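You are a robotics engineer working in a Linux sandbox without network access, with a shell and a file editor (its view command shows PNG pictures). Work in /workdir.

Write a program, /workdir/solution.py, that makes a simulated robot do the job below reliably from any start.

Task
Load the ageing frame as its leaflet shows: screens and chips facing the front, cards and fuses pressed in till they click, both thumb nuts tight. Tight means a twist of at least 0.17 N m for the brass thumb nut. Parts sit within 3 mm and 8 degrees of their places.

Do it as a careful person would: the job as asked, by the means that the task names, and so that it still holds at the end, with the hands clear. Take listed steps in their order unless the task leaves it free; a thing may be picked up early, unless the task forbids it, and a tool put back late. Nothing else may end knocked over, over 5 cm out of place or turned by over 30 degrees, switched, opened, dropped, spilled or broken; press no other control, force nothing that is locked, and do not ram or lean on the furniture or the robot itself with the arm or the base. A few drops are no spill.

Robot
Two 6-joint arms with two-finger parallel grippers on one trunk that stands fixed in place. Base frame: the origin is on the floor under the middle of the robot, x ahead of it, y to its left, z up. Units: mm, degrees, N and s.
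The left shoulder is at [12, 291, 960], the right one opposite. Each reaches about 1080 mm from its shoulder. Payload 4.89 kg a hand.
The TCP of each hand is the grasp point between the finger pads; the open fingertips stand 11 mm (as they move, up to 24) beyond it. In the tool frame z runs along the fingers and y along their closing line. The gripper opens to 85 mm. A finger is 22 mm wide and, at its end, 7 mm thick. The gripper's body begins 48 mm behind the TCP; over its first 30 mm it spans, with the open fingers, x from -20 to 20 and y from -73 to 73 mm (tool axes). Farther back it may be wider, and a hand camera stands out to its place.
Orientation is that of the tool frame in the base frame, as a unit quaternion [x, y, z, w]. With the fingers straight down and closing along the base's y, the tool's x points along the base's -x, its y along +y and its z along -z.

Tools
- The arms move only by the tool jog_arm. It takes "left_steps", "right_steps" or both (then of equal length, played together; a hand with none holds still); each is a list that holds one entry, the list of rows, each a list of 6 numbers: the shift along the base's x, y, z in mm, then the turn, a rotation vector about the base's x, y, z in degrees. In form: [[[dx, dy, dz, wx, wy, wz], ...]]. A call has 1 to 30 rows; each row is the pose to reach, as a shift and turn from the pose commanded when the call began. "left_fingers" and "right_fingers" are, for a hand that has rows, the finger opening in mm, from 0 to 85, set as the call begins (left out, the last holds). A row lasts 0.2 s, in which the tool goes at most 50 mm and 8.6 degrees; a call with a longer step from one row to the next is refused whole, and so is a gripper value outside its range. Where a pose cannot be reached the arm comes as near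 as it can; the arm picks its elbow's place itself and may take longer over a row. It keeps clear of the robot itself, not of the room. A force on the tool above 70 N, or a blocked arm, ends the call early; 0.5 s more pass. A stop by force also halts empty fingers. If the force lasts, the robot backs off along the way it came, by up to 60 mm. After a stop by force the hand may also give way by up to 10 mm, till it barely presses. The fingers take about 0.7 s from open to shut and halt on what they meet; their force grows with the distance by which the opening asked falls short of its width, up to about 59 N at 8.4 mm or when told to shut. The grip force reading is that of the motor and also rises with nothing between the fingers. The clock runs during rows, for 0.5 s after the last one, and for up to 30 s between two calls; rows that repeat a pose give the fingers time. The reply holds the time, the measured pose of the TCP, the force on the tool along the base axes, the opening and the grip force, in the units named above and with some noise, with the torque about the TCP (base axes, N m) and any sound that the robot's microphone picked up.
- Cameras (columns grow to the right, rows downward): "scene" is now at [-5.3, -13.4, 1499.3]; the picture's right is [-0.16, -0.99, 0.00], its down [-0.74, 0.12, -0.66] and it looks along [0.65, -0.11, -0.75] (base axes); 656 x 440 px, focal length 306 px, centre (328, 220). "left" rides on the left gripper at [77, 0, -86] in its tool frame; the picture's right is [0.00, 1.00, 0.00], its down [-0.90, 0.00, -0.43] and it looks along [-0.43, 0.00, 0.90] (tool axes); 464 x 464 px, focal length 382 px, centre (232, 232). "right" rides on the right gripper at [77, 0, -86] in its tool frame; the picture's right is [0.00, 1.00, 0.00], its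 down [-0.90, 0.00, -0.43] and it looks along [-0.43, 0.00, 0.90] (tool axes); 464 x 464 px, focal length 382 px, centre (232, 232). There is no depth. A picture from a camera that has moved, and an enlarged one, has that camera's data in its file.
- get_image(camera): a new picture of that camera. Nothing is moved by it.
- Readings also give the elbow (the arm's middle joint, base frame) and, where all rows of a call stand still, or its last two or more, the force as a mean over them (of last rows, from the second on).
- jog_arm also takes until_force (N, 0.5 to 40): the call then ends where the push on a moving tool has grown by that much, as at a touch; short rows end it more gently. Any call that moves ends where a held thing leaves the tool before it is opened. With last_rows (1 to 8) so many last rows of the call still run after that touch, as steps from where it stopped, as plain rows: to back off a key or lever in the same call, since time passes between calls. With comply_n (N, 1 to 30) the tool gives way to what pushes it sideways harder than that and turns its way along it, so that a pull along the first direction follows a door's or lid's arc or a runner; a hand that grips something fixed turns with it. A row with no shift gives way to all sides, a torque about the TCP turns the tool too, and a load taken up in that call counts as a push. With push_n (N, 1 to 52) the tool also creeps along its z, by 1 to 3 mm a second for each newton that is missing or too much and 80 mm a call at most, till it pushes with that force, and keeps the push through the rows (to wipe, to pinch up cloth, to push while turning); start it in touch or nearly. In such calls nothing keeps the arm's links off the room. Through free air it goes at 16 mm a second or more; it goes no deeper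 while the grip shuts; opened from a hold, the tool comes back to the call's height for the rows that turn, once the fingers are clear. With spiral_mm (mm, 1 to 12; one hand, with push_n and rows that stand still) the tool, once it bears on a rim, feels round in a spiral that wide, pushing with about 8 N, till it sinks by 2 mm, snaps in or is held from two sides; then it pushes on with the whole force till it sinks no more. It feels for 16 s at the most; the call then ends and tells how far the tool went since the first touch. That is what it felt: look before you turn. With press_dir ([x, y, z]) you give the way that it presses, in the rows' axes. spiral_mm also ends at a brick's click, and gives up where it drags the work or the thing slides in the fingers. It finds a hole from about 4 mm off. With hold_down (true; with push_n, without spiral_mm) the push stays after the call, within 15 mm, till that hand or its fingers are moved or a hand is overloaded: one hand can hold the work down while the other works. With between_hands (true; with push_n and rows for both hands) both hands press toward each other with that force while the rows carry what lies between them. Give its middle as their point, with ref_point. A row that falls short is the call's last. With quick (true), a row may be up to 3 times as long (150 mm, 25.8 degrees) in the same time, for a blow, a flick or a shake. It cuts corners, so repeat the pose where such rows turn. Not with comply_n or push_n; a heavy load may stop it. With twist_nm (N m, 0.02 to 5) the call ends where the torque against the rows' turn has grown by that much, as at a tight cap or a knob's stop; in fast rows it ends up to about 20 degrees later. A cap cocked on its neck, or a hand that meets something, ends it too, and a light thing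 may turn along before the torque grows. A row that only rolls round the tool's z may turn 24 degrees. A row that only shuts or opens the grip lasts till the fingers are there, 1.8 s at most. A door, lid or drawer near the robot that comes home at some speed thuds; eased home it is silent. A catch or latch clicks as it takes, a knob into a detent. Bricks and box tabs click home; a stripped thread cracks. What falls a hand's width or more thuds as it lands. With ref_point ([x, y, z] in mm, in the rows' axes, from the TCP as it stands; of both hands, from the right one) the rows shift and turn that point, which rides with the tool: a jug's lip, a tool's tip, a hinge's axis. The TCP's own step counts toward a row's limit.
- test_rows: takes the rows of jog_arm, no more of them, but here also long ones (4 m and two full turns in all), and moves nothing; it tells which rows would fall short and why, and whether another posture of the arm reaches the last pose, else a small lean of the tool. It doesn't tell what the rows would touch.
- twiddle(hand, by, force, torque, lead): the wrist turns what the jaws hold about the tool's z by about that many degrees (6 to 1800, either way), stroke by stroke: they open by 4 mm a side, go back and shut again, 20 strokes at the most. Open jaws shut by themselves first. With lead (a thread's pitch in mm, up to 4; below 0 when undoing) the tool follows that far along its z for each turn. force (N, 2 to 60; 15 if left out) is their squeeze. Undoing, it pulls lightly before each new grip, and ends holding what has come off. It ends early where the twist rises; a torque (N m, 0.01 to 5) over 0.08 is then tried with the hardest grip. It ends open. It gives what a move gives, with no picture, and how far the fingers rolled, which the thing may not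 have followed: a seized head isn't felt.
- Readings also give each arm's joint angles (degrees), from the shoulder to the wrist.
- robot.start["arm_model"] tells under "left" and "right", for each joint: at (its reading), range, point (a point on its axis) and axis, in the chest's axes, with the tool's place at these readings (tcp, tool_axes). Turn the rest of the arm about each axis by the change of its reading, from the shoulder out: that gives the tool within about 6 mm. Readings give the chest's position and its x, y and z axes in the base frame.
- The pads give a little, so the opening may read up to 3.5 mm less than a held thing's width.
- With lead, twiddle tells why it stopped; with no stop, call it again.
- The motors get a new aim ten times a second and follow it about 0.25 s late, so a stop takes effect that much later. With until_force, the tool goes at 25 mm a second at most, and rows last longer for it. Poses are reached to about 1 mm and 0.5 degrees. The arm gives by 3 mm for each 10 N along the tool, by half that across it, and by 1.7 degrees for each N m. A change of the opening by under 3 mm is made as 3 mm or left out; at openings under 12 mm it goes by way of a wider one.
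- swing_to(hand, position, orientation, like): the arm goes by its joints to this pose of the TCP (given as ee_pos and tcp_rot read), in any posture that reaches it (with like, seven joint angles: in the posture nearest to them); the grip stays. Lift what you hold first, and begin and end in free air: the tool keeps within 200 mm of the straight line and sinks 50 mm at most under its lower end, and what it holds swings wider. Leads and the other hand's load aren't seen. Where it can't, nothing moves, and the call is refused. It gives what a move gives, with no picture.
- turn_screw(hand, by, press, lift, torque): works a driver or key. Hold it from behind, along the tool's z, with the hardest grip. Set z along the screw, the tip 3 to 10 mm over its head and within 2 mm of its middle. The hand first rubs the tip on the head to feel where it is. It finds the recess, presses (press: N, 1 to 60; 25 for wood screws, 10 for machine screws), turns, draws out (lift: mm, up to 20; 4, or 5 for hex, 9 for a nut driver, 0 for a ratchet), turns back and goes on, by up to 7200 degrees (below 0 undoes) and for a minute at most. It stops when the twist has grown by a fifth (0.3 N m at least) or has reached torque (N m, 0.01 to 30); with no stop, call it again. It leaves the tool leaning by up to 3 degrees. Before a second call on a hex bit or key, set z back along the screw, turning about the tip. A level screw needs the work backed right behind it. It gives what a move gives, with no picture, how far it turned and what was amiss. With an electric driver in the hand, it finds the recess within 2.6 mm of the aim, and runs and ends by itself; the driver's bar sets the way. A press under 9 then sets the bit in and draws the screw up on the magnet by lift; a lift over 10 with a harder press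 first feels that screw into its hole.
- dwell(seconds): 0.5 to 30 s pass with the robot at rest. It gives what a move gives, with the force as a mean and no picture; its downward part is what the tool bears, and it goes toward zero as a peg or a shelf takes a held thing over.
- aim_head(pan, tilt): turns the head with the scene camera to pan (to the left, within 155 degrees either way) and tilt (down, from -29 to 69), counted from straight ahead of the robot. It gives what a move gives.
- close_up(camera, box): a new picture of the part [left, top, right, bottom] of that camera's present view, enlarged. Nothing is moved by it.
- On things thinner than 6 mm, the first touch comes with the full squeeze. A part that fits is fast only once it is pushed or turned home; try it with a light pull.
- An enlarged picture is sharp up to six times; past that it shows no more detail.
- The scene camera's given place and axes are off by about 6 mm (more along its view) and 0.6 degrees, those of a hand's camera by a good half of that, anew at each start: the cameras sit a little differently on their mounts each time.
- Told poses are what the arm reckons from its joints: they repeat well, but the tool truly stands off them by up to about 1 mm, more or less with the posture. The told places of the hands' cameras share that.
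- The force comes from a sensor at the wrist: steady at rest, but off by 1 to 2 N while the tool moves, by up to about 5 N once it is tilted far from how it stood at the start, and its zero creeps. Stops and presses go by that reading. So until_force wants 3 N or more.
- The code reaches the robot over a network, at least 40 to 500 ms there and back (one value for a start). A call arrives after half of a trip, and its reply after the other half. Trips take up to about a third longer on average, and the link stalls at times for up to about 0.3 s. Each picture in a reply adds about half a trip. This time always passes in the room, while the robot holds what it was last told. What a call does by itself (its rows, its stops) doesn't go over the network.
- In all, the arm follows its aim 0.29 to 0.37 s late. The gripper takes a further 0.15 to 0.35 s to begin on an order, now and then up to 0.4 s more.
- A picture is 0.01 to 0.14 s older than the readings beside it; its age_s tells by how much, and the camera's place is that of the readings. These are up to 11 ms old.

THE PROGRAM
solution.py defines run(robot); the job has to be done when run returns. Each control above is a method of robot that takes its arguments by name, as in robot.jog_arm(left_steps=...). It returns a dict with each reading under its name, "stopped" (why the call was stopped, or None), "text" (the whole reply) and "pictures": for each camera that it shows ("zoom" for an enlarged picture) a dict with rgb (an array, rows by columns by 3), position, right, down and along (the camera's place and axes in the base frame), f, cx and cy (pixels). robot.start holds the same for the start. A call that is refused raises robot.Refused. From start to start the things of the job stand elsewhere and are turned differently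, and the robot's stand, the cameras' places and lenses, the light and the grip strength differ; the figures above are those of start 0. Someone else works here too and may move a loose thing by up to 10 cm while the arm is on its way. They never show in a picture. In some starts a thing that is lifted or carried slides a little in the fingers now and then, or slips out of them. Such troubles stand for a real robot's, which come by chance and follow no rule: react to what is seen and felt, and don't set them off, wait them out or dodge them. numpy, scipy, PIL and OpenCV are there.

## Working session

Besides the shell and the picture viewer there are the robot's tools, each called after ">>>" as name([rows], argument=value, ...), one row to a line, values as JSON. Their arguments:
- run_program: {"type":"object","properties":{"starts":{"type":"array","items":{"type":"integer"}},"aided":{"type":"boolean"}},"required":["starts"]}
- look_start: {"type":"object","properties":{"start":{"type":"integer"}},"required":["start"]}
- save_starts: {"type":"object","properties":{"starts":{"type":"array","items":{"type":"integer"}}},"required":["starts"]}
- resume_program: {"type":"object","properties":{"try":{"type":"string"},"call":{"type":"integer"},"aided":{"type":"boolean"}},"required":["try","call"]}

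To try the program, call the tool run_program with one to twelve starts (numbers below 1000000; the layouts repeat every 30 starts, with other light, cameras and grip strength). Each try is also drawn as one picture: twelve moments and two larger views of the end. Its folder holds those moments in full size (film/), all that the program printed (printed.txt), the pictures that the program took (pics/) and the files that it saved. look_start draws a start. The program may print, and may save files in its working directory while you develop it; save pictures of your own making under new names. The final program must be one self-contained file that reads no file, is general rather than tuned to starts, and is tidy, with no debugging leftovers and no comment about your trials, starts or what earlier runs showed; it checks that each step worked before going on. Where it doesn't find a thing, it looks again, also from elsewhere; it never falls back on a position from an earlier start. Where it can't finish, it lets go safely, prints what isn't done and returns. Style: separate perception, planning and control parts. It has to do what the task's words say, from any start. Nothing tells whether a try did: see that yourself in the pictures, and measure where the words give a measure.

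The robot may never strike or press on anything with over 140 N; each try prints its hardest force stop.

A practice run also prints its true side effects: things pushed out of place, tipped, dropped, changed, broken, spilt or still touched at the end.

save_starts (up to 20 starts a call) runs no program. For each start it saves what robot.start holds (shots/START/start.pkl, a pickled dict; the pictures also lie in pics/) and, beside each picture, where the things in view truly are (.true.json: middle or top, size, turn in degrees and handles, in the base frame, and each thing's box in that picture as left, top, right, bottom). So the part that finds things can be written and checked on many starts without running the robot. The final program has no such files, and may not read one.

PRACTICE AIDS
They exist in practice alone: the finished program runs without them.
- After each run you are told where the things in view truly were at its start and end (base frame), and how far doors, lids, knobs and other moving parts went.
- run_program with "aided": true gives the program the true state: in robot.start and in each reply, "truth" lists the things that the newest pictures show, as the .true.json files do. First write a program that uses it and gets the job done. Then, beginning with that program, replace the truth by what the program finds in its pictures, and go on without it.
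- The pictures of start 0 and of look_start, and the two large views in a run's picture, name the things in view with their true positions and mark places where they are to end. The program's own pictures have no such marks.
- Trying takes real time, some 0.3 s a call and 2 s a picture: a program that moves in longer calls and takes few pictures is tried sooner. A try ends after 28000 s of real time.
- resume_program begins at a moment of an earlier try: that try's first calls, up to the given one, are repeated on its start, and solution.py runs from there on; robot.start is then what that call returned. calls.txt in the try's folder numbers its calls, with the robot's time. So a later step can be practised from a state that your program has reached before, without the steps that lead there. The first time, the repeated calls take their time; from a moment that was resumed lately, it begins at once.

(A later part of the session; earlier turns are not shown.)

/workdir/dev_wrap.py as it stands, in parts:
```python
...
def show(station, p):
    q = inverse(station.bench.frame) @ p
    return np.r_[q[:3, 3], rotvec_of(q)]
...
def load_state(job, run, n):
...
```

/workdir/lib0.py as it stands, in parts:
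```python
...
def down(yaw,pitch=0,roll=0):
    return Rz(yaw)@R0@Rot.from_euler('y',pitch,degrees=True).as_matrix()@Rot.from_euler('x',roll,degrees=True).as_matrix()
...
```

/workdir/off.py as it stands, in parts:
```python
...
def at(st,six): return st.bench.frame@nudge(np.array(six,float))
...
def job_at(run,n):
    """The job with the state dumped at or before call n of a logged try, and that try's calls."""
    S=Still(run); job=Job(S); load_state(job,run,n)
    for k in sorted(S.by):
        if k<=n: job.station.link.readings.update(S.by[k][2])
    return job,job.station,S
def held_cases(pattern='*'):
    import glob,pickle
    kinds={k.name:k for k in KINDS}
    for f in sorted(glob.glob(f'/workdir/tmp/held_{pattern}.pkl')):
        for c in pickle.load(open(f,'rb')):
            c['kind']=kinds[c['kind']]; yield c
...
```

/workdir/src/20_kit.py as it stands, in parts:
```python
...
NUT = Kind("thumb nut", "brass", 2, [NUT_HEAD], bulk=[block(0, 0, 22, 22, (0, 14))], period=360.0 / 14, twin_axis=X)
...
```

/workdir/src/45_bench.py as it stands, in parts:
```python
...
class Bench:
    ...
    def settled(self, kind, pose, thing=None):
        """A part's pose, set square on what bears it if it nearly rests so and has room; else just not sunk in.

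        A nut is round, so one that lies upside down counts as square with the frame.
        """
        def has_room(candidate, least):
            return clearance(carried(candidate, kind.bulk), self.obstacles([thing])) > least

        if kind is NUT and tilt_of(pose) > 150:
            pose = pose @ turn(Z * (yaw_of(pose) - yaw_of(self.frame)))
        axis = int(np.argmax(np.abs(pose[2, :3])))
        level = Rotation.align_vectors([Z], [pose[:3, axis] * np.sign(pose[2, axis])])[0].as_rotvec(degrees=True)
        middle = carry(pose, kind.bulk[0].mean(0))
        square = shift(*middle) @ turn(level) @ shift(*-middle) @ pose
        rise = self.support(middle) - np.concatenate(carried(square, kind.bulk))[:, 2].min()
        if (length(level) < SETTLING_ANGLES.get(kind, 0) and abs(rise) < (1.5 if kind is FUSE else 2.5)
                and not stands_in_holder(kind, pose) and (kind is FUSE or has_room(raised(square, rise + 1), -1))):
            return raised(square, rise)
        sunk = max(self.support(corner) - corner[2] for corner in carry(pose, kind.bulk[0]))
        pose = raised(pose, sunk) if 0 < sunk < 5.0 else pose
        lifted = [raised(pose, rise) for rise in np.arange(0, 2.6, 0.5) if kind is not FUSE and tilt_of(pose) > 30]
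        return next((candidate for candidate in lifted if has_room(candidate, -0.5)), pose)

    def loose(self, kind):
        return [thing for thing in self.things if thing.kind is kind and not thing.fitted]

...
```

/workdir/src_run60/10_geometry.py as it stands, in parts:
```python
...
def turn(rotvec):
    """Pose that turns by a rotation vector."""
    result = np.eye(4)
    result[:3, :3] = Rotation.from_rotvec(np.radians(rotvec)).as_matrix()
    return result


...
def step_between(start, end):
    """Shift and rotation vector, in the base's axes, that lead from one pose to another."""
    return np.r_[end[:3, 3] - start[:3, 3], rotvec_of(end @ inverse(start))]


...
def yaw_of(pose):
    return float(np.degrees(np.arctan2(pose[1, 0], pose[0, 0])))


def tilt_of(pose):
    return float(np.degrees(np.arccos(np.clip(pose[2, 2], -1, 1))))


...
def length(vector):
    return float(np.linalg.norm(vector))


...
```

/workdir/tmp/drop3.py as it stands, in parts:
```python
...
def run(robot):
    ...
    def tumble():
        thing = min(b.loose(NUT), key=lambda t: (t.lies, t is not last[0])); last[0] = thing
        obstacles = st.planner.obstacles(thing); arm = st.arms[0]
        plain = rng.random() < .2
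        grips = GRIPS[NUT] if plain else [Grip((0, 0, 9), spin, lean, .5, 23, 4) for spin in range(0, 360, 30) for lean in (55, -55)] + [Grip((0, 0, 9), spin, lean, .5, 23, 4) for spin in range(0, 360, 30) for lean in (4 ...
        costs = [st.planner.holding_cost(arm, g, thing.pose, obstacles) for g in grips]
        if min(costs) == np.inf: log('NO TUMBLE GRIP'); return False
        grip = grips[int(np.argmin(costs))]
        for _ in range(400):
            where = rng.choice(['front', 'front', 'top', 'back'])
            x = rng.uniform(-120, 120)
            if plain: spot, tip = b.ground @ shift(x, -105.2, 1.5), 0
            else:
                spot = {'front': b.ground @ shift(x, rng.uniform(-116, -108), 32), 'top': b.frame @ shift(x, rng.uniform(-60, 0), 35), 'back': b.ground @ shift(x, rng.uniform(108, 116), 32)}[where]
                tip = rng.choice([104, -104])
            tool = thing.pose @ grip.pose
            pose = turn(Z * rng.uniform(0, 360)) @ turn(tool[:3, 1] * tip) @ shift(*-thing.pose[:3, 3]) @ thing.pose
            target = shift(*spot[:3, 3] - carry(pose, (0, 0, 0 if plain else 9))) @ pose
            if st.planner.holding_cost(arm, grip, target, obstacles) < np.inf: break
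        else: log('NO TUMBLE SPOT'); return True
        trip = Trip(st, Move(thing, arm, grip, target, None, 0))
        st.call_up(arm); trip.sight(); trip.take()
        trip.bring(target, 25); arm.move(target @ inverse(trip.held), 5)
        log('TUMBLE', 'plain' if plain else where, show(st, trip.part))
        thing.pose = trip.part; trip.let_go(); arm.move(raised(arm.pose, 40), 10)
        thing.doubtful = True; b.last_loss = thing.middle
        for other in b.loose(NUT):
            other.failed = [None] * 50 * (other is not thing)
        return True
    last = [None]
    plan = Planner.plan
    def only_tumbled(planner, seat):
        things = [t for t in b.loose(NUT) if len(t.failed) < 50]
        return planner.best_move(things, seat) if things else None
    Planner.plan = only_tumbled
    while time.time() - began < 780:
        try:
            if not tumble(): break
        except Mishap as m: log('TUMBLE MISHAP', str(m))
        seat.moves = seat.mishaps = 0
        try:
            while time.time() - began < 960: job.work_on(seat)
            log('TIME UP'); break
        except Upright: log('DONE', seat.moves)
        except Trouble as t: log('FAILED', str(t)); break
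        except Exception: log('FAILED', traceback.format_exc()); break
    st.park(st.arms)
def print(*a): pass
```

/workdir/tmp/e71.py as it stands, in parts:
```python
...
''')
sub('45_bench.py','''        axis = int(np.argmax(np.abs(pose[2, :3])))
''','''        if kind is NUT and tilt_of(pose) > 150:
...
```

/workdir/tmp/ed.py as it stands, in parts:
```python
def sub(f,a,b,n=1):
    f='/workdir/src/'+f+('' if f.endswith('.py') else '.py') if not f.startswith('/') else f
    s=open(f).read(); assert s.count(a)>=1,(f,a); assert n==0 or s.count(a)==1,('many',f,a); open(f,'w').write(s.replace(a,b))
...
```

>>> run_program(starts=[1,5,8,13], aided=true)

```text
start 1: the program ran to its end; ended at 751 s after 240 calls; force stops 0; side effects: none; picture: runs/069_start1/film.png
truly, at the start (base frame, mm): brown module cradle middle [606.0, 68.0, 766.0], turned -33.0 degrees; burn-in display middle [458.0, -85.0, 774.0], turned -45.0 degrees; brown module cradle middle [706.0, 232.0, 766.0], turned 130.0 degrees; burn-in display middle [482.0, -61.0, 774.0], turned -45.0 degrees; brown module cradle middle [649.0, 107.0, 766.0], turned -47.0 degrees; burn-in display middle [506.0, -37.0, 774.0], turned -45.0 degrees; brown module cradle middle [714.0, 103.0, 766.0], turned -47.0 degrees; burn-in display middle [530.0, -13.0, 774.0], turned -45.0 degrees; red clamp bar middle [811.0, -60.0, 744.0], turned -46.0 degrees; purple blade fuse middle [763.0, -390.0, 755.0], turned -45.0 degrees; green driver card middle [883.0, -288.0, 766.0], turned -45.0 degrees; purple blade fuse middle [815.0, -365.0, 745.0], turned -118.0 degrees; green driver card middle [907.0, -264.0, 766.0], turned -45.0 degrees; purple blade fuse middle [811.0, -342.0,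 755.0], turned -45.0 degrees; green driver card middle [955.0, -216.0, 766.0], turned -45.0 degrees; purple blade fuse middle [835.0, -318.0, 755.0], turned -45.0 degrees
truly, at the end (base frame, mm): brown module cradle middle [606.0, 68.0, 766.0], turned -33.0 degrees; burn-in display middle [458.0, -85.0, 774.0], turned -45.0 degrees; brown module cradle middle [706.0, 232.0, 766.0], turned 130.0 degrees; burn-in display middle [482.0, -61.0, 774.0], turned -45.0 degrees; brown module cradle middle [649.0, 107.0, 766.0], turned -47.0 degrees; burn-in display middle [506.0, -37.0, 774.0], turned -45.0 degrees; brown module cradle middle [714.0, 103.0, 766.0], turned -47.0 degrees; burn-in display middle [530.0, -13.0, 774.0], turned -45.0 degrees; red clamp bar middle [811.0, -60.0, 744.0], turned -46.0 degrees; purple blade fuse middle [763.0, -390.0, 755.0], turned -45.0 degrees; green driver card middle [883.0, -288.0, 766.0], turned -45.0 degrees; purple blade fuse middle [815.0, -365.0, 745.0], turned -118.0 degrees; green driver card middle [907.0, -264.0, 766.0], turned -45.0 degrees; purple blade fuse middle [811.0, -342.0, 755.0], turned -45.0 degrees; green driver card middle [955.0, -216.0, 766.0], turned -45.0 degrees; purple blade fuse middle [835.0, -318.0, 755.0], turned -45.0 degrees

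start 5: the program ran to its end; ended at 488 s after 159 calls; force stops 0; side effects: none; picture: runs/069_start5/film.png
truly, at the start (base frame, mm): brown module cradle middle [464.0, -59.0, 766.0], turned -40.0 degrees; burn-in display middle [352.0, -191.0, 774.0], turned -45.0 degrees; brown module cradle middle [512.0, -41.0, 766.0], turned -46.0 degrees; burn-in display middle [376.0, -167.0, 774.0], turned -45.0 degrees; brown module cradle middle [532.0, 20.0, 766.0], turned -39.0 degrees; burn-in display middle [400.0, -143.0, 774.0], turned -45.0 degrees; brown module cradle middle [589.0, 131.0, 766.0], turned -142.0 degrees; burn-in display middle [424.0, -119.0, 774.0], turned -45.0 degrees; red clamp bar middle [752.0, -144.0, 744.0], turned -39.0 degrees; purple blade fuse middle [657.0, -496.0, 755.0], turned -45.0 degrees; green driver card middle [777.0, -394.0, 766.0], turned -45.0 degrees; purple blade fuse middle [681.0, -561.0, 743.0], turned -166.0 degrees; green driver card middle [801.0, -370.0, 766.0], turned -45.0 degrees; purple blade fuse middle [705.0, -448.0, 755.0], turned -45.0 degrees; green driver card middle [849.0, -322.0, 766.0], turned -45.0 degrees; purple blade fuse middle [729.0, -424.0, 755.0], turned -45.0 degrees
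truly, at the end (base frame, mm): brown module cradle middle [464.0, -59.0, 766.0], turned -40.0 degrees; burn-in display middle [352.0, -191.0, 774.0], turned -45.0 degrees; brown module cradle middle [512.0, -41.0, 766.0], turned -46.0 degrees; burn-in display middle [376.0, -167.0, 774.0], turned -45.0 degrees; brown module cradle middle [532.0, 20.0, 766.0], turned -39.0 degrees; burn-in display middle [400.0, -143.0, 774.0], turned -45.0 degrees; brown module cradle middle [589.0, 131.0, 766.0], turned -142.0 degrees; burn-in display middle [424.0, -119.0, 774.0], turned -45.0 degrees; red clamp bar middle [752.0, -144.0, 744.0], turned -39.0 degrees; purple blade fuse middle [657.0, -496.0, 755.0], turned -45.0 degrees; green driver card middle [777.0, -394.0, 766.0], turned -45.0 degrees; purple blade fuse middle [681.0, -561.0, 743.0], turned -166.0 degrees; green driver card middle [801.0, -370.0, 766.0], turned -45.0 degrees; purple blade fuse middle [705.0, -448.0, 755.0], turned -45.0 degrees; green driver card middle [849.0, -322.0, 766.0], turned -45.0 degrees; purple blade fuse middle [729.0, -424.0, 755.0], turned -45.0 degrees

start 8: the program ran to its end; ended at 945 s after 259 calls; force stops 0; side effects: none; picture: runs/069_start8/film.png
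truly, at the start (base frame, mm): brown module cradle middle [572.0, 109.0, 766.0], turned -36.0 degrees; burn-in display middle [458.0, -14.0, 774.0], turned -45.0 degrees; brown module cradle middle [592.0, 165.0, 766.0], turned -51.0 degrees; burn-in display middle [482.0, 10.0, 774.0], turned -45.0 degrees; brown module cradle middle [643.0, 199.0, 766.0], turned -50.0 degrees; burn-in display middle [506.0, 34.0, 774.0], turned -45.0 degrees; brown module cradle middle [732.0, 299.0, 766.0], turned 102.0 degrees; burn-in display middle [530.0, 58.0, 774.0], turned -45.0 degrees; red clamp bar middle [810.0, 15.0, 744.0], turned -42.0 degrees; purple blade fuse middle [763.0, -319.0, 755.0], turned -45.0 degrees; green driver card middle [883.0, -217.0, 766.0], turned -45.0 degrees; purple blade fuse middle [851.0, -337.0, 743.0], turned 168.0 degrees; green driver card middle [907.0, -193.0, 766.0], turned -45.0 degrees; purple blade fuse middle [811.0, -271.0, 755.0], turned -45.0 degrees; green driver card middle [955.0, -145.0, 766.0], turned -45.0 degrees; purple blade fuse middle [835.0, -247.0, 755.0], turned -45.0 degrees
truly, at the end (base frame, mm): brown module cradle middle [572.0, 109.0, 766.0], turned -36.0 degrees; burn-in display middle [458.0, -14.0, 774.0], turned -45.0 degrees; brown module cradle middle [592.0, 165.0, 766.0], turned -51.0 degrees; burn-in display middle [482.0, 10.0, 774.0], turned -45.0 degrees; brown module cradle middle [643.0, 199.0, 766.0], turned -50.0 degrees; burn-in display middle [506.0, 34.0, 774.0], turned -45.0 degrees; brown module cradle middle [732.0, 299.0, 766.0], turned 102.0 degrees; burn-in display middle [530.0, 58.0, 774.0], turned -45.0 degrees; red clamp bar middle [810.0, 15.0, 744.0], turned -42.0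 degrees; purple blade fuse middle [763.0, -319.0, 755.0], turned -45.0 degrees; green driver card middle [883.0, -217.0, 766.0], turned -45.0 degrees; purple blade fuse middle [851.0, -337.0, 743.0], turned 168.0 degrees; green driver card middle [907.0, -193.0, 766.0], turned -45.0 degrees; purple blade fuse middle [811.0, -271.0, 755.0], turned -45.0 degrees; green driver card middle [955.0, -145.0, 766.0], turned -45.0 degrees; purple blade fuse middle [835.0, -247.0, 755.0], turned -45.0 degrees

start 13: the program ran to its end; ended at 859 s after 303 calls; force stops 0; side effects: none; picture: runs/069_start13/film.png
truly, at the start (base frame, mm): brown module cradle middle [547.0, 47.0, 766.0], turned -37.0 degrees; burn-in display middle [458.0, -85.0, 774.0], turned -45.0 degrees; brown module cradle middle [617.0, 111.0, 766.0], turned -76.0 degrees; burn-in display middle [482.0, -61.0, 774.0], turned -45.0 degrees; brown module cradle middle [801.0, 250.0, 766.0], turned -131.0 degrees; burn-in display middle [506.0, -37.0, 774.0], turned -45.0 degrees; brown module cradle middle [704.0, 242.0, 766.0], turned 58.0 degrees; burn-in display middle [530.0, -13.0, 774.0], turned -45.0 degrees; red clamp bar middle [825.0, -72.0, 744.0], turned -50.0 degrees; purple blade fuse middle [767.0, -370.0, 747.0], turned 133.0 degrees; green driver card middle [883.0, -288.0, 766.0], turned -45.0 degrees; purple blade fuse middle [787.0, -366.0, 755.0], turned -45.0 degrees; green driver card middle [907.0, -264.0, 766.0], turned -45.0 degrees; purple blade fuse middle [811.0, -342.0, 755.0], turned -45.0 degrees; green driver card middle [955.0, -216.0, 766.0], turned -45.0 degrees; purple blade fuse middle [835.0, -318.0, 755.0], turned -45.0 degrees
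truly, at the end (base frame, mm): brown module cradle middle [547.0, 47.0, 766.0], turned -37.0 degrees; burn-in display middle [458.0, -85.0, 774.0], turned -45.0 degrees; brown module cradle middle [617.0, 111.0, 766.0], turned -76.0 degrees; burn-in display middle [482.0, -61.0, 774.0], turned -45.0 degrees; brown module cradle middle [801.0, 250.0, 766.0], turned -131.0 degrees; burn-in display middle [506.0, -37.0, 774.0], turned -45.0 degrees; brown module cradle middle [704.0, 242.0, 766.0], turned 58.0 degrees; burn-in display middle [530.0, -13.0, 774.0], turned -45.0 degrees; red clamp bar middle [825.0, -72.0, 744.0], turned -50.0 degrees; purple blade fuse middle [767.0, -370.0, 747.0], turned 133.0 degrees; green driver card middle [883.0, -288.0, 766.0], turned -45.0 degrees; purple blade fuse middle [787.0, -366.0, 755.0], turned -45.0 degrees; green driver card middle [907.0, -264.0, 766.0], turned -45.0 degrees; purple blade fuse middle [811.0, -342.0, 755.0], turned -45.0 degrees; green driver card middle [955.0, -216.0, 766.0], turned -45.0 degrees; purple blade fuse middle [835.0, -318.0, 755.0], turned -45.0 degrees
```

```bash
cd /workdir; for d in runs/069_start*; do echo == $d; grep -E "TUMBLE|MOVE|MISHAP|DONE|FAILED|TIME|Error" $d/log.txt | cut -c1-200; done
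```

```text
== runs/069_start1
[46 114s] TUMBLE top [ -86.28  -41.87   37.95 -102.97   61.79  -82.15]
[55 154s] MOVE thumb nut 1 (rest, [ -90. -140.  -28.    0.    0.  -90.]) right ((0, 0, 9), 180, -45, 4, , , 0.00) 17.92 from [ -92.77    3.18   13.31 -113.5    -3.97 -109.5 ]
[57 179s] MISHAP thumb nut 1 the grip doesn't suit
[57 179s] MOVE thumb nut 1 (rest, [ -90. -140.  -28.    0.    0.  -90.]) right ((0, 0, 9), 150, -45, 4, , , 0.00) 17.88 from [ -92.78    3.13   13.69 -112.7    -0.97 -107.76]
[59 194s] MISHAP thumb nut 1 the grip doesn't suit
[59 194s] MOVE thumb nut 1 (rest, [  64.95  -40.05   11.    -41.77 -100.84  100.84]) right (pinch, 10.00, 15.00, 1.08) 32.64 from [ -92.86    3.18   13.35 -113.63   -3.79 -109.22]
[67 241s] MISHAP thumb nut 1 the fingers didn't get hold of it
[79 268s] MOVE thumb nut 1 (rest, [ -90. -140.  -28.    0.    0.   90.]) right ((0, 0, 9), 0, -45, 4, , , 0.00) 18.91 from [-92.66   3.19  13.16  -3.92  90.73  23.91]
[97 325s] MOVE thumb nut 1 seat right ((0, 0, 4.50), 330, 0, 5, , , 0.00) 0.03 from [ -90.12 -140.14  -28.     -0.      0.     90.03]
[97 325s] DONE 6
[110 356s] TUMBLE top [  3.84 -51.19  37.57  43.64 -96.97  34.29]
[117 384s] MOVE thumb nut 1 seat right ((0, 0, 4.50), 270, 0, 5, , , 0.00) 0.18 from [   8.63  -42.24   -0.      0.      0.   -166.79]
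[117 384s] DONE 2
[129 412s] TUMBLE plain [-106.54 -105.04  -25.9    -0.14   -0.49  179.74]
[136 427s] MOVE thumb nut 1 (rest, [  90. -140.  -28.    0.    0.   90.]) right (pinch, 23.08, 28.08, 0.75) 7.34 from [-106.73 -105.03  -28.      0.     -0.    177.75]
[155 493s] MOVE thumb nut 1 seat right ((0, 0, 4.50), 300, 0, 5, , , 0.00) 0.05 from [  90.26 -140.1   -28.      0.      0.     89.76]
[155 493s] DONE 3
[167 522s] TUMBLE top [-121.59  -21.12   37.72   97.5   -65.31   76.47]
[176 559s] MOVE thumb nut 1 (rest, [  90. -140.  -28.    0.    0.  -90.]) right ((0, 0, 9), 30, 45, 4, , , 0.00) 12.98 from [-92.56 -23.61   5.27 -17.77 -48.04 -76.96]
[199 627s] MOVE thumb nut 1 seat right ((0, 0, 4.50), 120, 0, 5, , , 0.00) 0.05 from [  90.13 -140.03  -28.     -0.     -0.    -88.97]
[199 627s] DONE 4
[210 653s] TUMBLE plain [ 101.83 -104.76  -26.3    -0.16   -0.43  148.61]
[219 676s] MOVE thumb nut 1 (rest, [  90. -140.  -28.    0.    0.   90.]) right (pinch, 23.08, 28.08, 0.73) 7.59 from [ 102.38 -104.83  -27.44   -0.58    0.82  148.69]
[239 746s] MOVE thumb nut 1 seat right ((0, 0, 4.50), 300, 0, 5, , , 0.00) 0.05 from [  90.18 -139.64  -28.     -0.      0.     89.95]
[239 746s] DONE 3
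== runs/069_start13
[43 96s] TUMBLE plain [ -73.66 -104.68  -26.8     0.17   -0.07   88.77]
[50 114s] MOVE thumb nut 1 (rest, [  -0. -140.  -28.    0.    0.    0.]) right (pinch, 23.44, 28.44, 0.73) 7.38 from [ -73.68 -104.77  -28.     -0.      0.     91.6 ]
[69 181s] MOVE thumb nut 1 seat right ((0, 0, 4.50), 60, 0, 5, , , 0.00) 0.05 from [   0.07 -139.89  -28.      0.      0.      0.18]
[69 181s] DONE 3
[81 209s] TUMBLE top [-23.38  -0.79  37.1   99.18  37.35  29.22]
[90 245s] MOVE thumb nut 1 (rest, [  -0. -140.  -28.    0.    0.    0.]) right ((0, 0, 9), 30, -45, 4, , , 0.00) 18.05 from [ -30.27   -8.24   14.57 -115.21  -41.62  122.82]
[110 300s] MOVE thumb nut 1 seat right ((0, 0, 4.50), 60, 0, 5, , , 0.00) 0.05 from [   0.3  -139.6   -28.     -0.      0.      0.05]
[110 300s] DONE 3
[122 325s] TUMBLE plain [ -95.91 -105.18  -27.2     0.06    0.03   30.47]
[129 340s] MOVE thumb nut 1 seat right ((0, 0, 4.50), 60, 0, 5, , , 0.00) 1.71 from [ -95.94 -105.7   -27.84   -0.45    0.07   30.18]
[129 340s] DONE 2
[142 368s] TUMBLE plain [  89.23 -105.21  -26.91   -0.02    0.65 -149.38]
[149 383s] MOVE thumb nut 1 seat right ((0, 0, 4.50), 240, 0, 5, , , 0.00) 2.27 from [  89.51 -105.69  -27.4     1.27   -2.25 -149.76]
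[149 383s] DONE 2
[162 418s] TUMBLE top [-40.83 -37.12  37.29 110.02  20.87  54.09]
[171 456s] MOVE thumb nut 1 (rest, [  -0. -140.  -28.    0.    0.   90.]) right ((0, 0, 9), 210, 45, 4, , , 0.00) 13.01 from [-52.52 -27.68   4.93 -55.06  10.98 111.61]
[191 518s] MOVE thumb nut 1 seat right ((0, 0, 4.50), 330, 0, 5, , , 0.00) 0.05 from [  -0.21 -139.71  -28.     -0.      0.     89.85]
[191 518s] DONE 3
[203 547s] TUMBLE plain [   5.02 -105.34  -26.2     0.17   -0.29  -61.6 ]
[210 562s] MOVE thumb nut 1 seat right ((0, 0, 4.50), 150, 0, 5, , , 0.00) 1.71 from [   5.2  -105.67  -27.83    0.37    0.14  -59.4 ]
[210 562s] DONE 2
[220 591s] TUMBLE top [ -62.26  -21.26   36.86   42.11 -106.67   70.99]
[227 619s] MOVE thumb nut 1 seat right ((0, 0, 4.50), 150, 0, 5, , , 0.00) 0.02 from [-52.45  -8.86  -0.    -0.     0.   -90.3 ]
[227 619s] DONE 2
[238 646s] TUMBLE plain [ -22.79 -105.21  -26.5     0.02   -0.12  -58.87]
[245 661s] MOVE thumb nut 1 (rest, [ -90. -140.  -28.    0.    0.  -90.]) right (pinch, 23.38, 28.38, 0.86) 7.18 from [ -22.56 -105.23  -27.27    0.08   -1.42  -58.82]
[263 725s] MOVE thumb nut 1 seat right ((0, 0, 4.50), 150, 0, 5, , , 0.00) 0.03 from [ -90.18 -139.84  -28.      0.     -0.    -89.98]
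[263 725s] DONE 3
[275 752s] TUMBLE top [  5.44  -6.88  37.2   45.79  96.34 -36.18]
[284 791s] MOVE thumb nut 1 (rest, [  -0. -140.  -28.    0.    0.  180.]) right ((0, 0, 9), 120, 45, 4, , , 0.00) 14.37 from [  -1.62   22.1     7.3    67.01  -28.01 -109.16]
[302 853s] MOVE thumb nut 1 seat right ((0, 0, 4.50), 240, 0, 5, , , 0.00) 0.05 from [  -0.03 -140.21  -28.      0.     -0.   -179.92]
[302 853s] DONE 3
== runs/069_start5
[43 92s] TUMBLE MISHAP it slipped out of the fingers
[52 106s] MOVE thumb nut 1 seat right ((0, 0, 4.50), 330, 0, 5, , , 0.00) 0.04 from [ 119.42 -147.48  -28.      0.      0.     44.86]
[52 106s] DONE 1
[64 135s] TUMBLE top [-101.04  -24.11   36.77   63.82 -123.82  108.88]
[73 173s] MOVE thumb nut 1 (rest, [ 62.85 -44.6   17.82 173.91  11.37 -37.33]) right (pinch, 23.44, 28.44, 1.70) 4.24 from [-114.02   18.36   10.78 -161.04   -8.37   72.94]
[75 210s] MISHAP thumb nut 1 the grip doesn't suit
[75 210s] MOVE thumb nut 1 (rest, [  62.52  -45.45   18.47 -172.24   -7.63   31.89]) right (pinch, 23.20, 28.20, 1.26) 3.72 from [-114.34   18.27   11.12 -162.29   -9.06   68.86]
[97 297s] MOVE thumb nut 1 (rest, [ 53.   -45.    11.   -69.28  69.28 -69.28]) right ((0, 0, 9), 90, -125, 4, , , 0.00) 33.31 from [  61.11  -43.72   14.   -180.     -0.01    0.  ]
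[121 382s] MOVE thumb nut 1 (rest, [  90. -140.  -28.    0.    0.   90.]) right ((0, 0, 9), 330, -45, 4, , , 0.00) 17.90 from [ 52.59 -49.08  14.2   16.08  89.18  15.93]
[139 441s] MOVE thumb nut 1 seat right ((0, 0, 4.50), 300, 0, 5, , , 0.00) 0.03 from [  90.2  -140.02  -28.      0.     -0.     90.1 ]
[139 441s] DONE 8
[151 469s] TUMBLE plain [   6.   -105.04  -26.4    -0.04    0.37  -30.92]
[158 484s] MOVE thumb nut 1 seat right ((0, 0, 4.50), 120, 0, 5, , , 0.00) 2.42 from [   5.52 -105.44  -27.11   -0.43    0.47  -31.29]
[158 484s] DONE 2
[158 484s] NO TUMBLE GRIP
== runs/069_start8
[44 110s] TUMBLE top [ 74.14 -28.75  37.06  71.79 -84.56  56.03]
[56 166s] MOVE thumb nut 1 (rest, [ 67.   -45.    11.   -69.28 -69.28  69.28]) right (pinch, 10.00, 15.00, 0.68) 33.09 from [  72.08   -5.61   14.1  -102.15   20.71   88.93]
[65 217s] MISHAP thumb nut 1 the fingers didn't get hold of it
[71 248s] MOVE thumb nut 1 (rest, [ -90. -140.  -28.    0.    0.   90.]) right ((0, 0, 9), 330, -45, 4, , , 0.00) 18.91 from [ 58.86   6.59  14.25  47.77  76.49 -16.67]
[91 314s] MOVE thumb nut 1 seat right ((0, 0, 4.50), 330, 0, 5, , , 0.00) 0.04 from [ -89.76 -140.49  -28.     -0.     -0.     89.86]
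[91 314s] DONE 5
[101 338s] TUMBLE MISHAP the fingers didn't get hold of it
[107 358s] MOVE thumb nut 1 (rest, [-60.   -52.    11.     0.   127.28 127.28]) right ((0, 0, 9), -90, -125, 4, , , 0.00) 36.09 from [ -88.3  -150.96  -14.    180.      0.      0.  ]
[133 467s] MOVE thumb nut 1 (rest, [ -90. -140.  -28.    0.    0.  180.]) right ((0, 0, 9), 270, -45, 4, , , 0.00) 17.77 from [-58.47 -52.12  11.     0.52 127.05 127.05]
[150 528s] MOVE thumb nut 1 seat right ((0, 0, 4.50), 240, 0, 5, , , 0.00) 0.04 from [ -89.9  -139.99  -28.      0.     -0.   -179.95]
[150 528s] DONE 5
[162 560s] TUMBLE top [ -10.07   -7.57   37.49  -14.59 -134.8   105.54]
[169 589s] MOVE thumb nut 1 seat right ((0, 0, 4.50), 270, 0, 5, , , 0.00) 0.10 from [ -9.1   -1.4   -0.     0.     0.   176.52]
[169 589s] DONE 2
[182 632s] TUMBLE top [-69.68 -51.62  37.97  71.16  90.23  71.2 ]
[192 675s] MOVE thumb nut 1 seat right ((0, 0, 4.50), 330, 0, 5, , , 0.00) 0.07 from [-81.96 -54.38  -0.    -0.     0.    81.52]
[192 675s] DONE 2
[203 708s] TUMBLE plain [ -53.3  -105.58  -26.7    -0.31   -0.18  120.31]
[210 723s] MOVE thumb nut 1 seat right ((0, 0, 4.50), 330, 0, 5, , , 0.00) 2.04 from [ -53.85 -105.19  -27.22   -0.12   -0.7   119.76]
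[210 723s] DONE 2
[220 754s] TUMBLE top [ 11.03 -58.62  37.51 124.63 -34.75 -98.77]
[232 814s] MOVE thumb nut 1 (rest, [-60.   -52.    11.   -69.28 -69.28 -69.28]) right ((0, 0, 9), 180, -125, 4, , , 0.00) 33.14 from [  44.36  -29.63   14.   -180.      0.      0.  ]
[258 933s] TIME UP
```

```bash
cd /workdir && cat > tmp/e72.py <<'EOF'
import sys; sys.path.insert(0,'/workdir/tmp')
from ed import *
sub('45_bench.py','''        if kind is NUT and tilt_of(pose) > 150:
            pose = pose @ turn(Z * (yaw_of(pose) - yaw_of(self.frame)))
''','''        if kind is NUT and tilt_of(pose) > 30:
            x, y, _ = (self.frame[:3, 0] if tilt_of(pose) > 150 else np.cross(Z, pose[:3, 2])) @ pose[:3, :3]
            pose = pose @ turn(Z * np.degrees(np.arctan2(y, x)))
''')
sub('45_bench.py','''        A nut is round, so one that lies upside down counts as square with the frame.
''','''        A nut is round, so a fallen one counts as having its x level, and along the frame if it lies upside down.
''')
EOF
python3 tmp/e72.py && cat > tmp/t72.py <<'EOF'
exec(open('/workdir/off.py').read())
job,st,S=job_at('65:1358',335); load_state(job,'67:1358',361); b=st.bench; t=b.loose(NUT)[0]
for six in ([-92.77,-45,11.8,-113.5,-3.97,-109.5],[72.08,-45,11.7,-102.15,20.71,88.93],[-33.01,-104.65,-14.1,165.14,69.99,-0.91],[-52.52,-27.68,4.93,-55.06,10.98,111.61]):
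    p=b.settled(NUT,at(st,six),t); q=b.settled(NUT,p,t); print(show(st,p),p[2,:3],length(step_between(p,q)))
EOF
timeout 100 python3 tmp/t72.py; sed -i 's/plain = rng.random() < .2/plain = False/; s/began < 780/began < 600/; s/began < 960/began < 840/' tmp/drop3.py; python3 build.py tmp/drop3.py
```

```text
[-92.77 -45.    11.    59.92  82.19  82.19] [ 0.  1. -0.] 1.2847694561976034e-17
[ 72.08 -45.    11.    43.49 -99.33 -99.33] [ 0.  1. -0.] 3.654761456029534e-17
[ -33.04 -104.75  -14.   -180.      0.     -0.  ] [-0. -0. -1.] 0.00203453418478049
[ -52.52  -27.68    8.04   23.97  -53.26 -122.58] [0.   0.73 0.68] 4.444960296192259e-16
2814 lines
```

>>> run_program(starts=[2,6,10,21], aided=true)

```text
start 2: the program ran to its end; ended at 615 s after 194 calls; force stops 0; side effects: none; picture: runs/070_start2/film.png
truly, at the start (base frame, mm): brown module cradle middle [591.0, 9.0, 766.0], turned -37.0 degrees; burn-in display middle [493.0, -120.0, 774.0], turned -45.0 degrees; brown module cradle middle [635.0, 43.0, 766.0], turned -45.0 degrees; burn-in display middle [518.0, -96.0, 774.0], turned -45.0 degrees; brown module cradle middle [713.0, 80.0, 766.0], turned 141.0 degrees; burn-in display middle [542.0, -72.0, 774.0], turned -45.0 degrees; brown module cradle middle [747.0, 198.0, 766.0], turned 179.0 degrees; burn-in display middle [566.0, -48.0, 774.0], turned -45.0 degrees; red clamp bar middle [860.0, -97.0, 744.0], turned -41.0 degrees; purple blade fuse middle [803.0, -448.0, 745.0], turned 166.0 degrees; green driver card middle [918.0, -323.0, 766.0], turned -45.0 degrees; purple blade fuse middle [822.0, -401.0, 755.0], turned -45.0 degrees; green driver card middle [942.0, -299.0, 766.0], turned -45.0 degrees; purple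 blade fuse middle [846.0, -377.0, 755.0], turned -45.0 degrees; green driver card middle [991.0, -251.0, 766.0], turned -45.0 degrees; purple blade fuse middle [870.0, -353.0, 755.0], turned -45.0 degrees
truly, at the end (base frame, mm): brown module cradle middle [591.0, 9.0, 766.0], turned -37.0 degrees; burn-in display middle [493.0, -120.0, 774.0], turned -45.0 degrees; brown module cradle middle [635.0, 43.0, 766.0], turned -45.0 degrees; burn-in display middle [518.0, -96.0, 774.0], turned -45.0 degrees; brown module cradle middle [713.0, 80.0, 766.0], turned 141.0 degrees; burn-in display middle [542.0, -72.0, 774.0], turned -45.0 degrees; brown module cradle middle [747.0, 198.0, 766.0], turned 179.0 degrees; burn-in display middle [566.0, -48.0, 774.0], turned -45.0 degrees; red clamp bar middle [860.0, -97.0, 744.0], turned -41.0 degrees; purple blade fuse middle [803.0, -448.0, 745.0], turned 166.0 degrees; green driver card middle [918.0, -323.0, 766.0], turned -45.0 degrees; purple blade fuse middle [822.0, -401.0, 755.0], turned -45.0 degrees; green driver card middle [942.0, -299.0, 766.0], turned -45.0 degrees; purple blade fuse middle [846.0, -377.0, 755.0], turned -45.0 degrees; green driver card middle [991.0, -251.0, 766.0], turned -45.0 degrees; purple blade fuse middle [870.0, -353.0, 755.0], turned -45.0 degrees

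start 6: the program ran to its end; ended at 589 s after 184 calls; force stops 0; side effects: none; picture: runs/070_start6/film.png
truly, at the start (base frame, mm): brown module cradle middle [518.0, 24.0, 766.0], turned -45.0 degrees; burn-in display middle [387.0, -85.0, 774.0], turned -45.0 degrees; brown module cradle middle [520.0, 86.0, 766.0], turned -49.0 degrees; burn-in display middle [411.0, -61.0, 774.0], turned -45.0 degrees; brown module cradle middle [570.0, 113.0, 766.0], turned -51.0 degrees; burn-in display middle [435.0, -37.0, 774.0], turned -45.0 degrees; brown module cradle middle [645.0, 258.0, 766.0], turned -146.0 degrees; burn-in display middle [460.0, -13.0, 774.0], turned -45.0 degrees; red clamp bar middle [736.0, -41.0, 744.0], turned -42.0 degrees; purple blade fuse middle [729.0, -428.0, 743.0], turned 77.0 degrees; green driver card middle [812.0, -288.0, 766.0], turned -45.0 degrees; purple blade fuse middle [716.0, -366.0, 755.0], turned -45.0 degrees; green driver card middle [836.0, -264.0, 766.0], turned -45.0 degrees; purple blade fuse middle [740.0, -342.0, 755.0], turned -45.0 degrees; green driver card middle [884.0, -216.0, 766.0], turned -45.0 degrees; purple blade fuse middle [764.0, -318.0, 755.0], turned -45.0 degrees
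truly, at the end (base frame, mm): brown module cradle middle [518.0, 24.0, 766.0], turned -45.0 degrees; burn-in display middle [387.0, -85.0, 774.0], turned -45.0 degrees; brown module cradle middle [520.0, 86.0, 766.0], turned -49.0 degrees; burn-in display middle [411.0, -61.0, 774.0], turned -45.0 degrees; brown module cradle middle [570.0, 113.0, 766.0], turned -51.0 degrees; burn-in display middle [435.0, -37.0, 774.0], turned -45.0 degrees; brown module cradle middle [645.0, 258.0, 766.0], turned -146.0 degrees; burn-in display middle [460.0, -13.0, 774.0], turned -45.0 degrees; red clamp bar middle [736.0, -41.0, 744.0], turned -42.0 degrees; purple blade fuse middle [729.0, -428.0, 743.0], turned 77.0 degrees; green driver card middle [812.0, -288.0, 766.0], turned -45.0 degrees; purple blade fuse middle [716.0, -366.0, 755.0], turned -45.0 degrees; green driver card middle [836.0, -264.0, 766.0], turned -45.0 degrees; purple blade fuse middle [740.0, -342.0, 755.0], turned -45.0 degrees; green driver card middle [884.0, -216.0, 766.0], turned -45.0 degrees; purple blade fuse middle [764.0, -318.0, 755.0], turned -45.0 degrees

start 10: the program ran to its end; ended at 705 s after 242 calls; force stops 0; side effects: none; picture: runs/070_start10/film.png
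truly, at the start (base frame, mm): brown module cradle middle [506.0, 92.0, 766.0], turned -146.0 degrees; burn-in display middle [458.0, -85.0, 774.0], turned -45.0 degrees; brown module cradle middle [770.0, -33.0, 766.0], turned -37.0 degrees; burn-in display middle [482.0, -61.0, 774.0], turned -45.0 degrees; brown module cradle middle [647.0, 94.0, 766.0], turned -41.0 degrees; burn-in display middle [506.0, -37.0, 774.0], turned -45.0 degrees; brown module cradle middle [673.0, 151.0, 766.0], turned -36.0 degrees; burn-in display middle [530.0, -13.0, 774.0], turned -45.0 degrees; red clamp bar middle [841.0, -30.0, 744.0], turned -42.0 degrees; purple blade fuse middle [729.0, -367.0, 743.0], turned 53.0 degrees; green driver card middle [883.0, -288.0, 766.0], turned -45.0 degrees; purple blade fuse middle [762.0, -368.0, 746.0], turned -138.0 degrees; green driver card middle [907.0, -264.0, 766.0], turned -45.0 degrees; purple blade fuse middle [811.0, -342.0, 755.0], turned -45.0 degrees; green driver card middle [955.0, -216.0, 766.0], turned -45.0 degrees; purple blade fuse middle [835.0, -318.0, 755.0], turned -45.0 degrees
truly, at the end (base frame, mm): brown module cradle middle [506.0, 92.0, 766.0], turned -146.0 degrees; burn-in display middle [458.0, -85.0, 774.0], turned -45.0 degrees; brown module cradle middle [770.0, -33.0, 766.0], turned -37.0 degrees; burn-in display middle [482.0, -61.0, 774.0], turned -45.0 degrees; brown module cradle middle [647.0, 94.0, 766.0], turned -41.0 degrees; burn-in display middle [506.0, -37.0, 774.0], turned -45.0 degrees; brown module cradle middle [673.0, 151.0, 766.0], turned -36.0 degrees; burn-in display middle [530.0, -13.0, 774.0], turned -45.0 degrees; red clamp bar middle [841.0, -30.0, 744.0], turned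 -42.0 degrees; purple blade fuse middle [729.0, -367.0, 743.0], turned 53.0 degrees; green driver card middle [883.0, -288.0, 766.0], turned -45.0 degrees; purple blade fuse middle [762.0, -368.0, 746.0], turned -138.0 degrees; green driver card middle [907.0, -264.0, 766.0], turned -45.0 degrees; purple blade fuse middle [811.0, -342.0, 755.0], turned -45.0 degrees; green driver card middle [955.0, -216.0, 766.0], turned -45.0 degrees; purple blade fuse middle [835.0, -318.0, 755.0], turned -45.0 degrees

start 21: the program ran to its end; ended at 435 s after 145 calls; force stops 0; side effects: none; picture: runs/070_start21/film.png
truly, at the start (base frame, mm): brown module cradle middle [638.0, 51.0, 766.0], turned -47.0 degrees; burn-in display middle [529.0, -85.0, 774.0], turned -45.0 degrees; brown module cradle middle [679.0, 82.0, 766.0], turned -46.0 degrees; burn-in display middle [553.0, -61.0, 774.0], turned -45.0 degrees; brown module cradle middle [720.0, 107.0, 766.0], turned -42.0 degrees; burn-in display middle [577.0, -37.0, 774.0], turned -45.0 degrees; brown module cradle middle [742.0, 146.0, 766.0], turned -47.0 degrees; burn-in display middle [601.0, -13.0, 774.0], turned -45.0 degrees; red clamp bar middle [896.0, -61.0, 744.0], turned -48.0 degrees; purple blade fuse middle [834.0, -390.0, 755.0], turned -45.0 degrees; green driver card middle [954.0, -288.0, 766.0], turned -45.0 degrees; purple blade fuse middle [858.0, -366.0, 755.0], turned -45.0 degrees; green driver card middle [978.0, -264.0, 766.0], turned -45.0 degrees; purple blade fuse middle [882.0, -342.0, 755.0], turned -45.0 degrees; green driver card middle [1026.0, -216.0, 766.0], turned -45.0 degrees; purple blade fuse middle [906.0, -318.0, 755.0], turned -45.0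 degrees
truly, at the end (base frame, mm): brown module cradle middle [638.0, 51.0, 766.0], turned -47.0 degrees; burn-in display middle [529.0, -85.0, 774.0], turned -45.0 degrees; brown module cradle middle [679.0, 82.0, 766.0], turned -46.0 degrees; burn-in display middle [553.0, -61.0, 774.0], turned -45.0 degrees; brown module cradle middle [720.0, 107.0, 766.0], turned -42.0 degrees; burn-in display middle [577.0, -37.0, 774.0], turned -45.0 degrees; brown module cradle middle [742.0, 146.0, 766.0], turned -47.0 degrees; burn-in display middle [601.0, -13.0, 774.0], turned -45.0 degrees; red clamp bar middle [896.0, -61.0, 744.0], turned -48.0 degrees; purple blade fuse middle [834.0, -390.0, 755.0], turned -45.0 degrees; green driver card middle [954.0, -288.0, 766.0], turned -45.0 degrees; purple blade fuse middle [858.0, -366.0, 755.0], turned -45.0 degrees; green driver card middle [978.0, -264.0, 766.0], turned -45.0 degrees; purple blade fuse middle [882.0, -342.0, 755.0], turned -45.0 degrees; green driver card middle [1026.0, -216.0, 766.0], turned -45.0 degrees; purple blade fuse middle [906.0, -318.0, 755.0], turned -45.0 degrees
```

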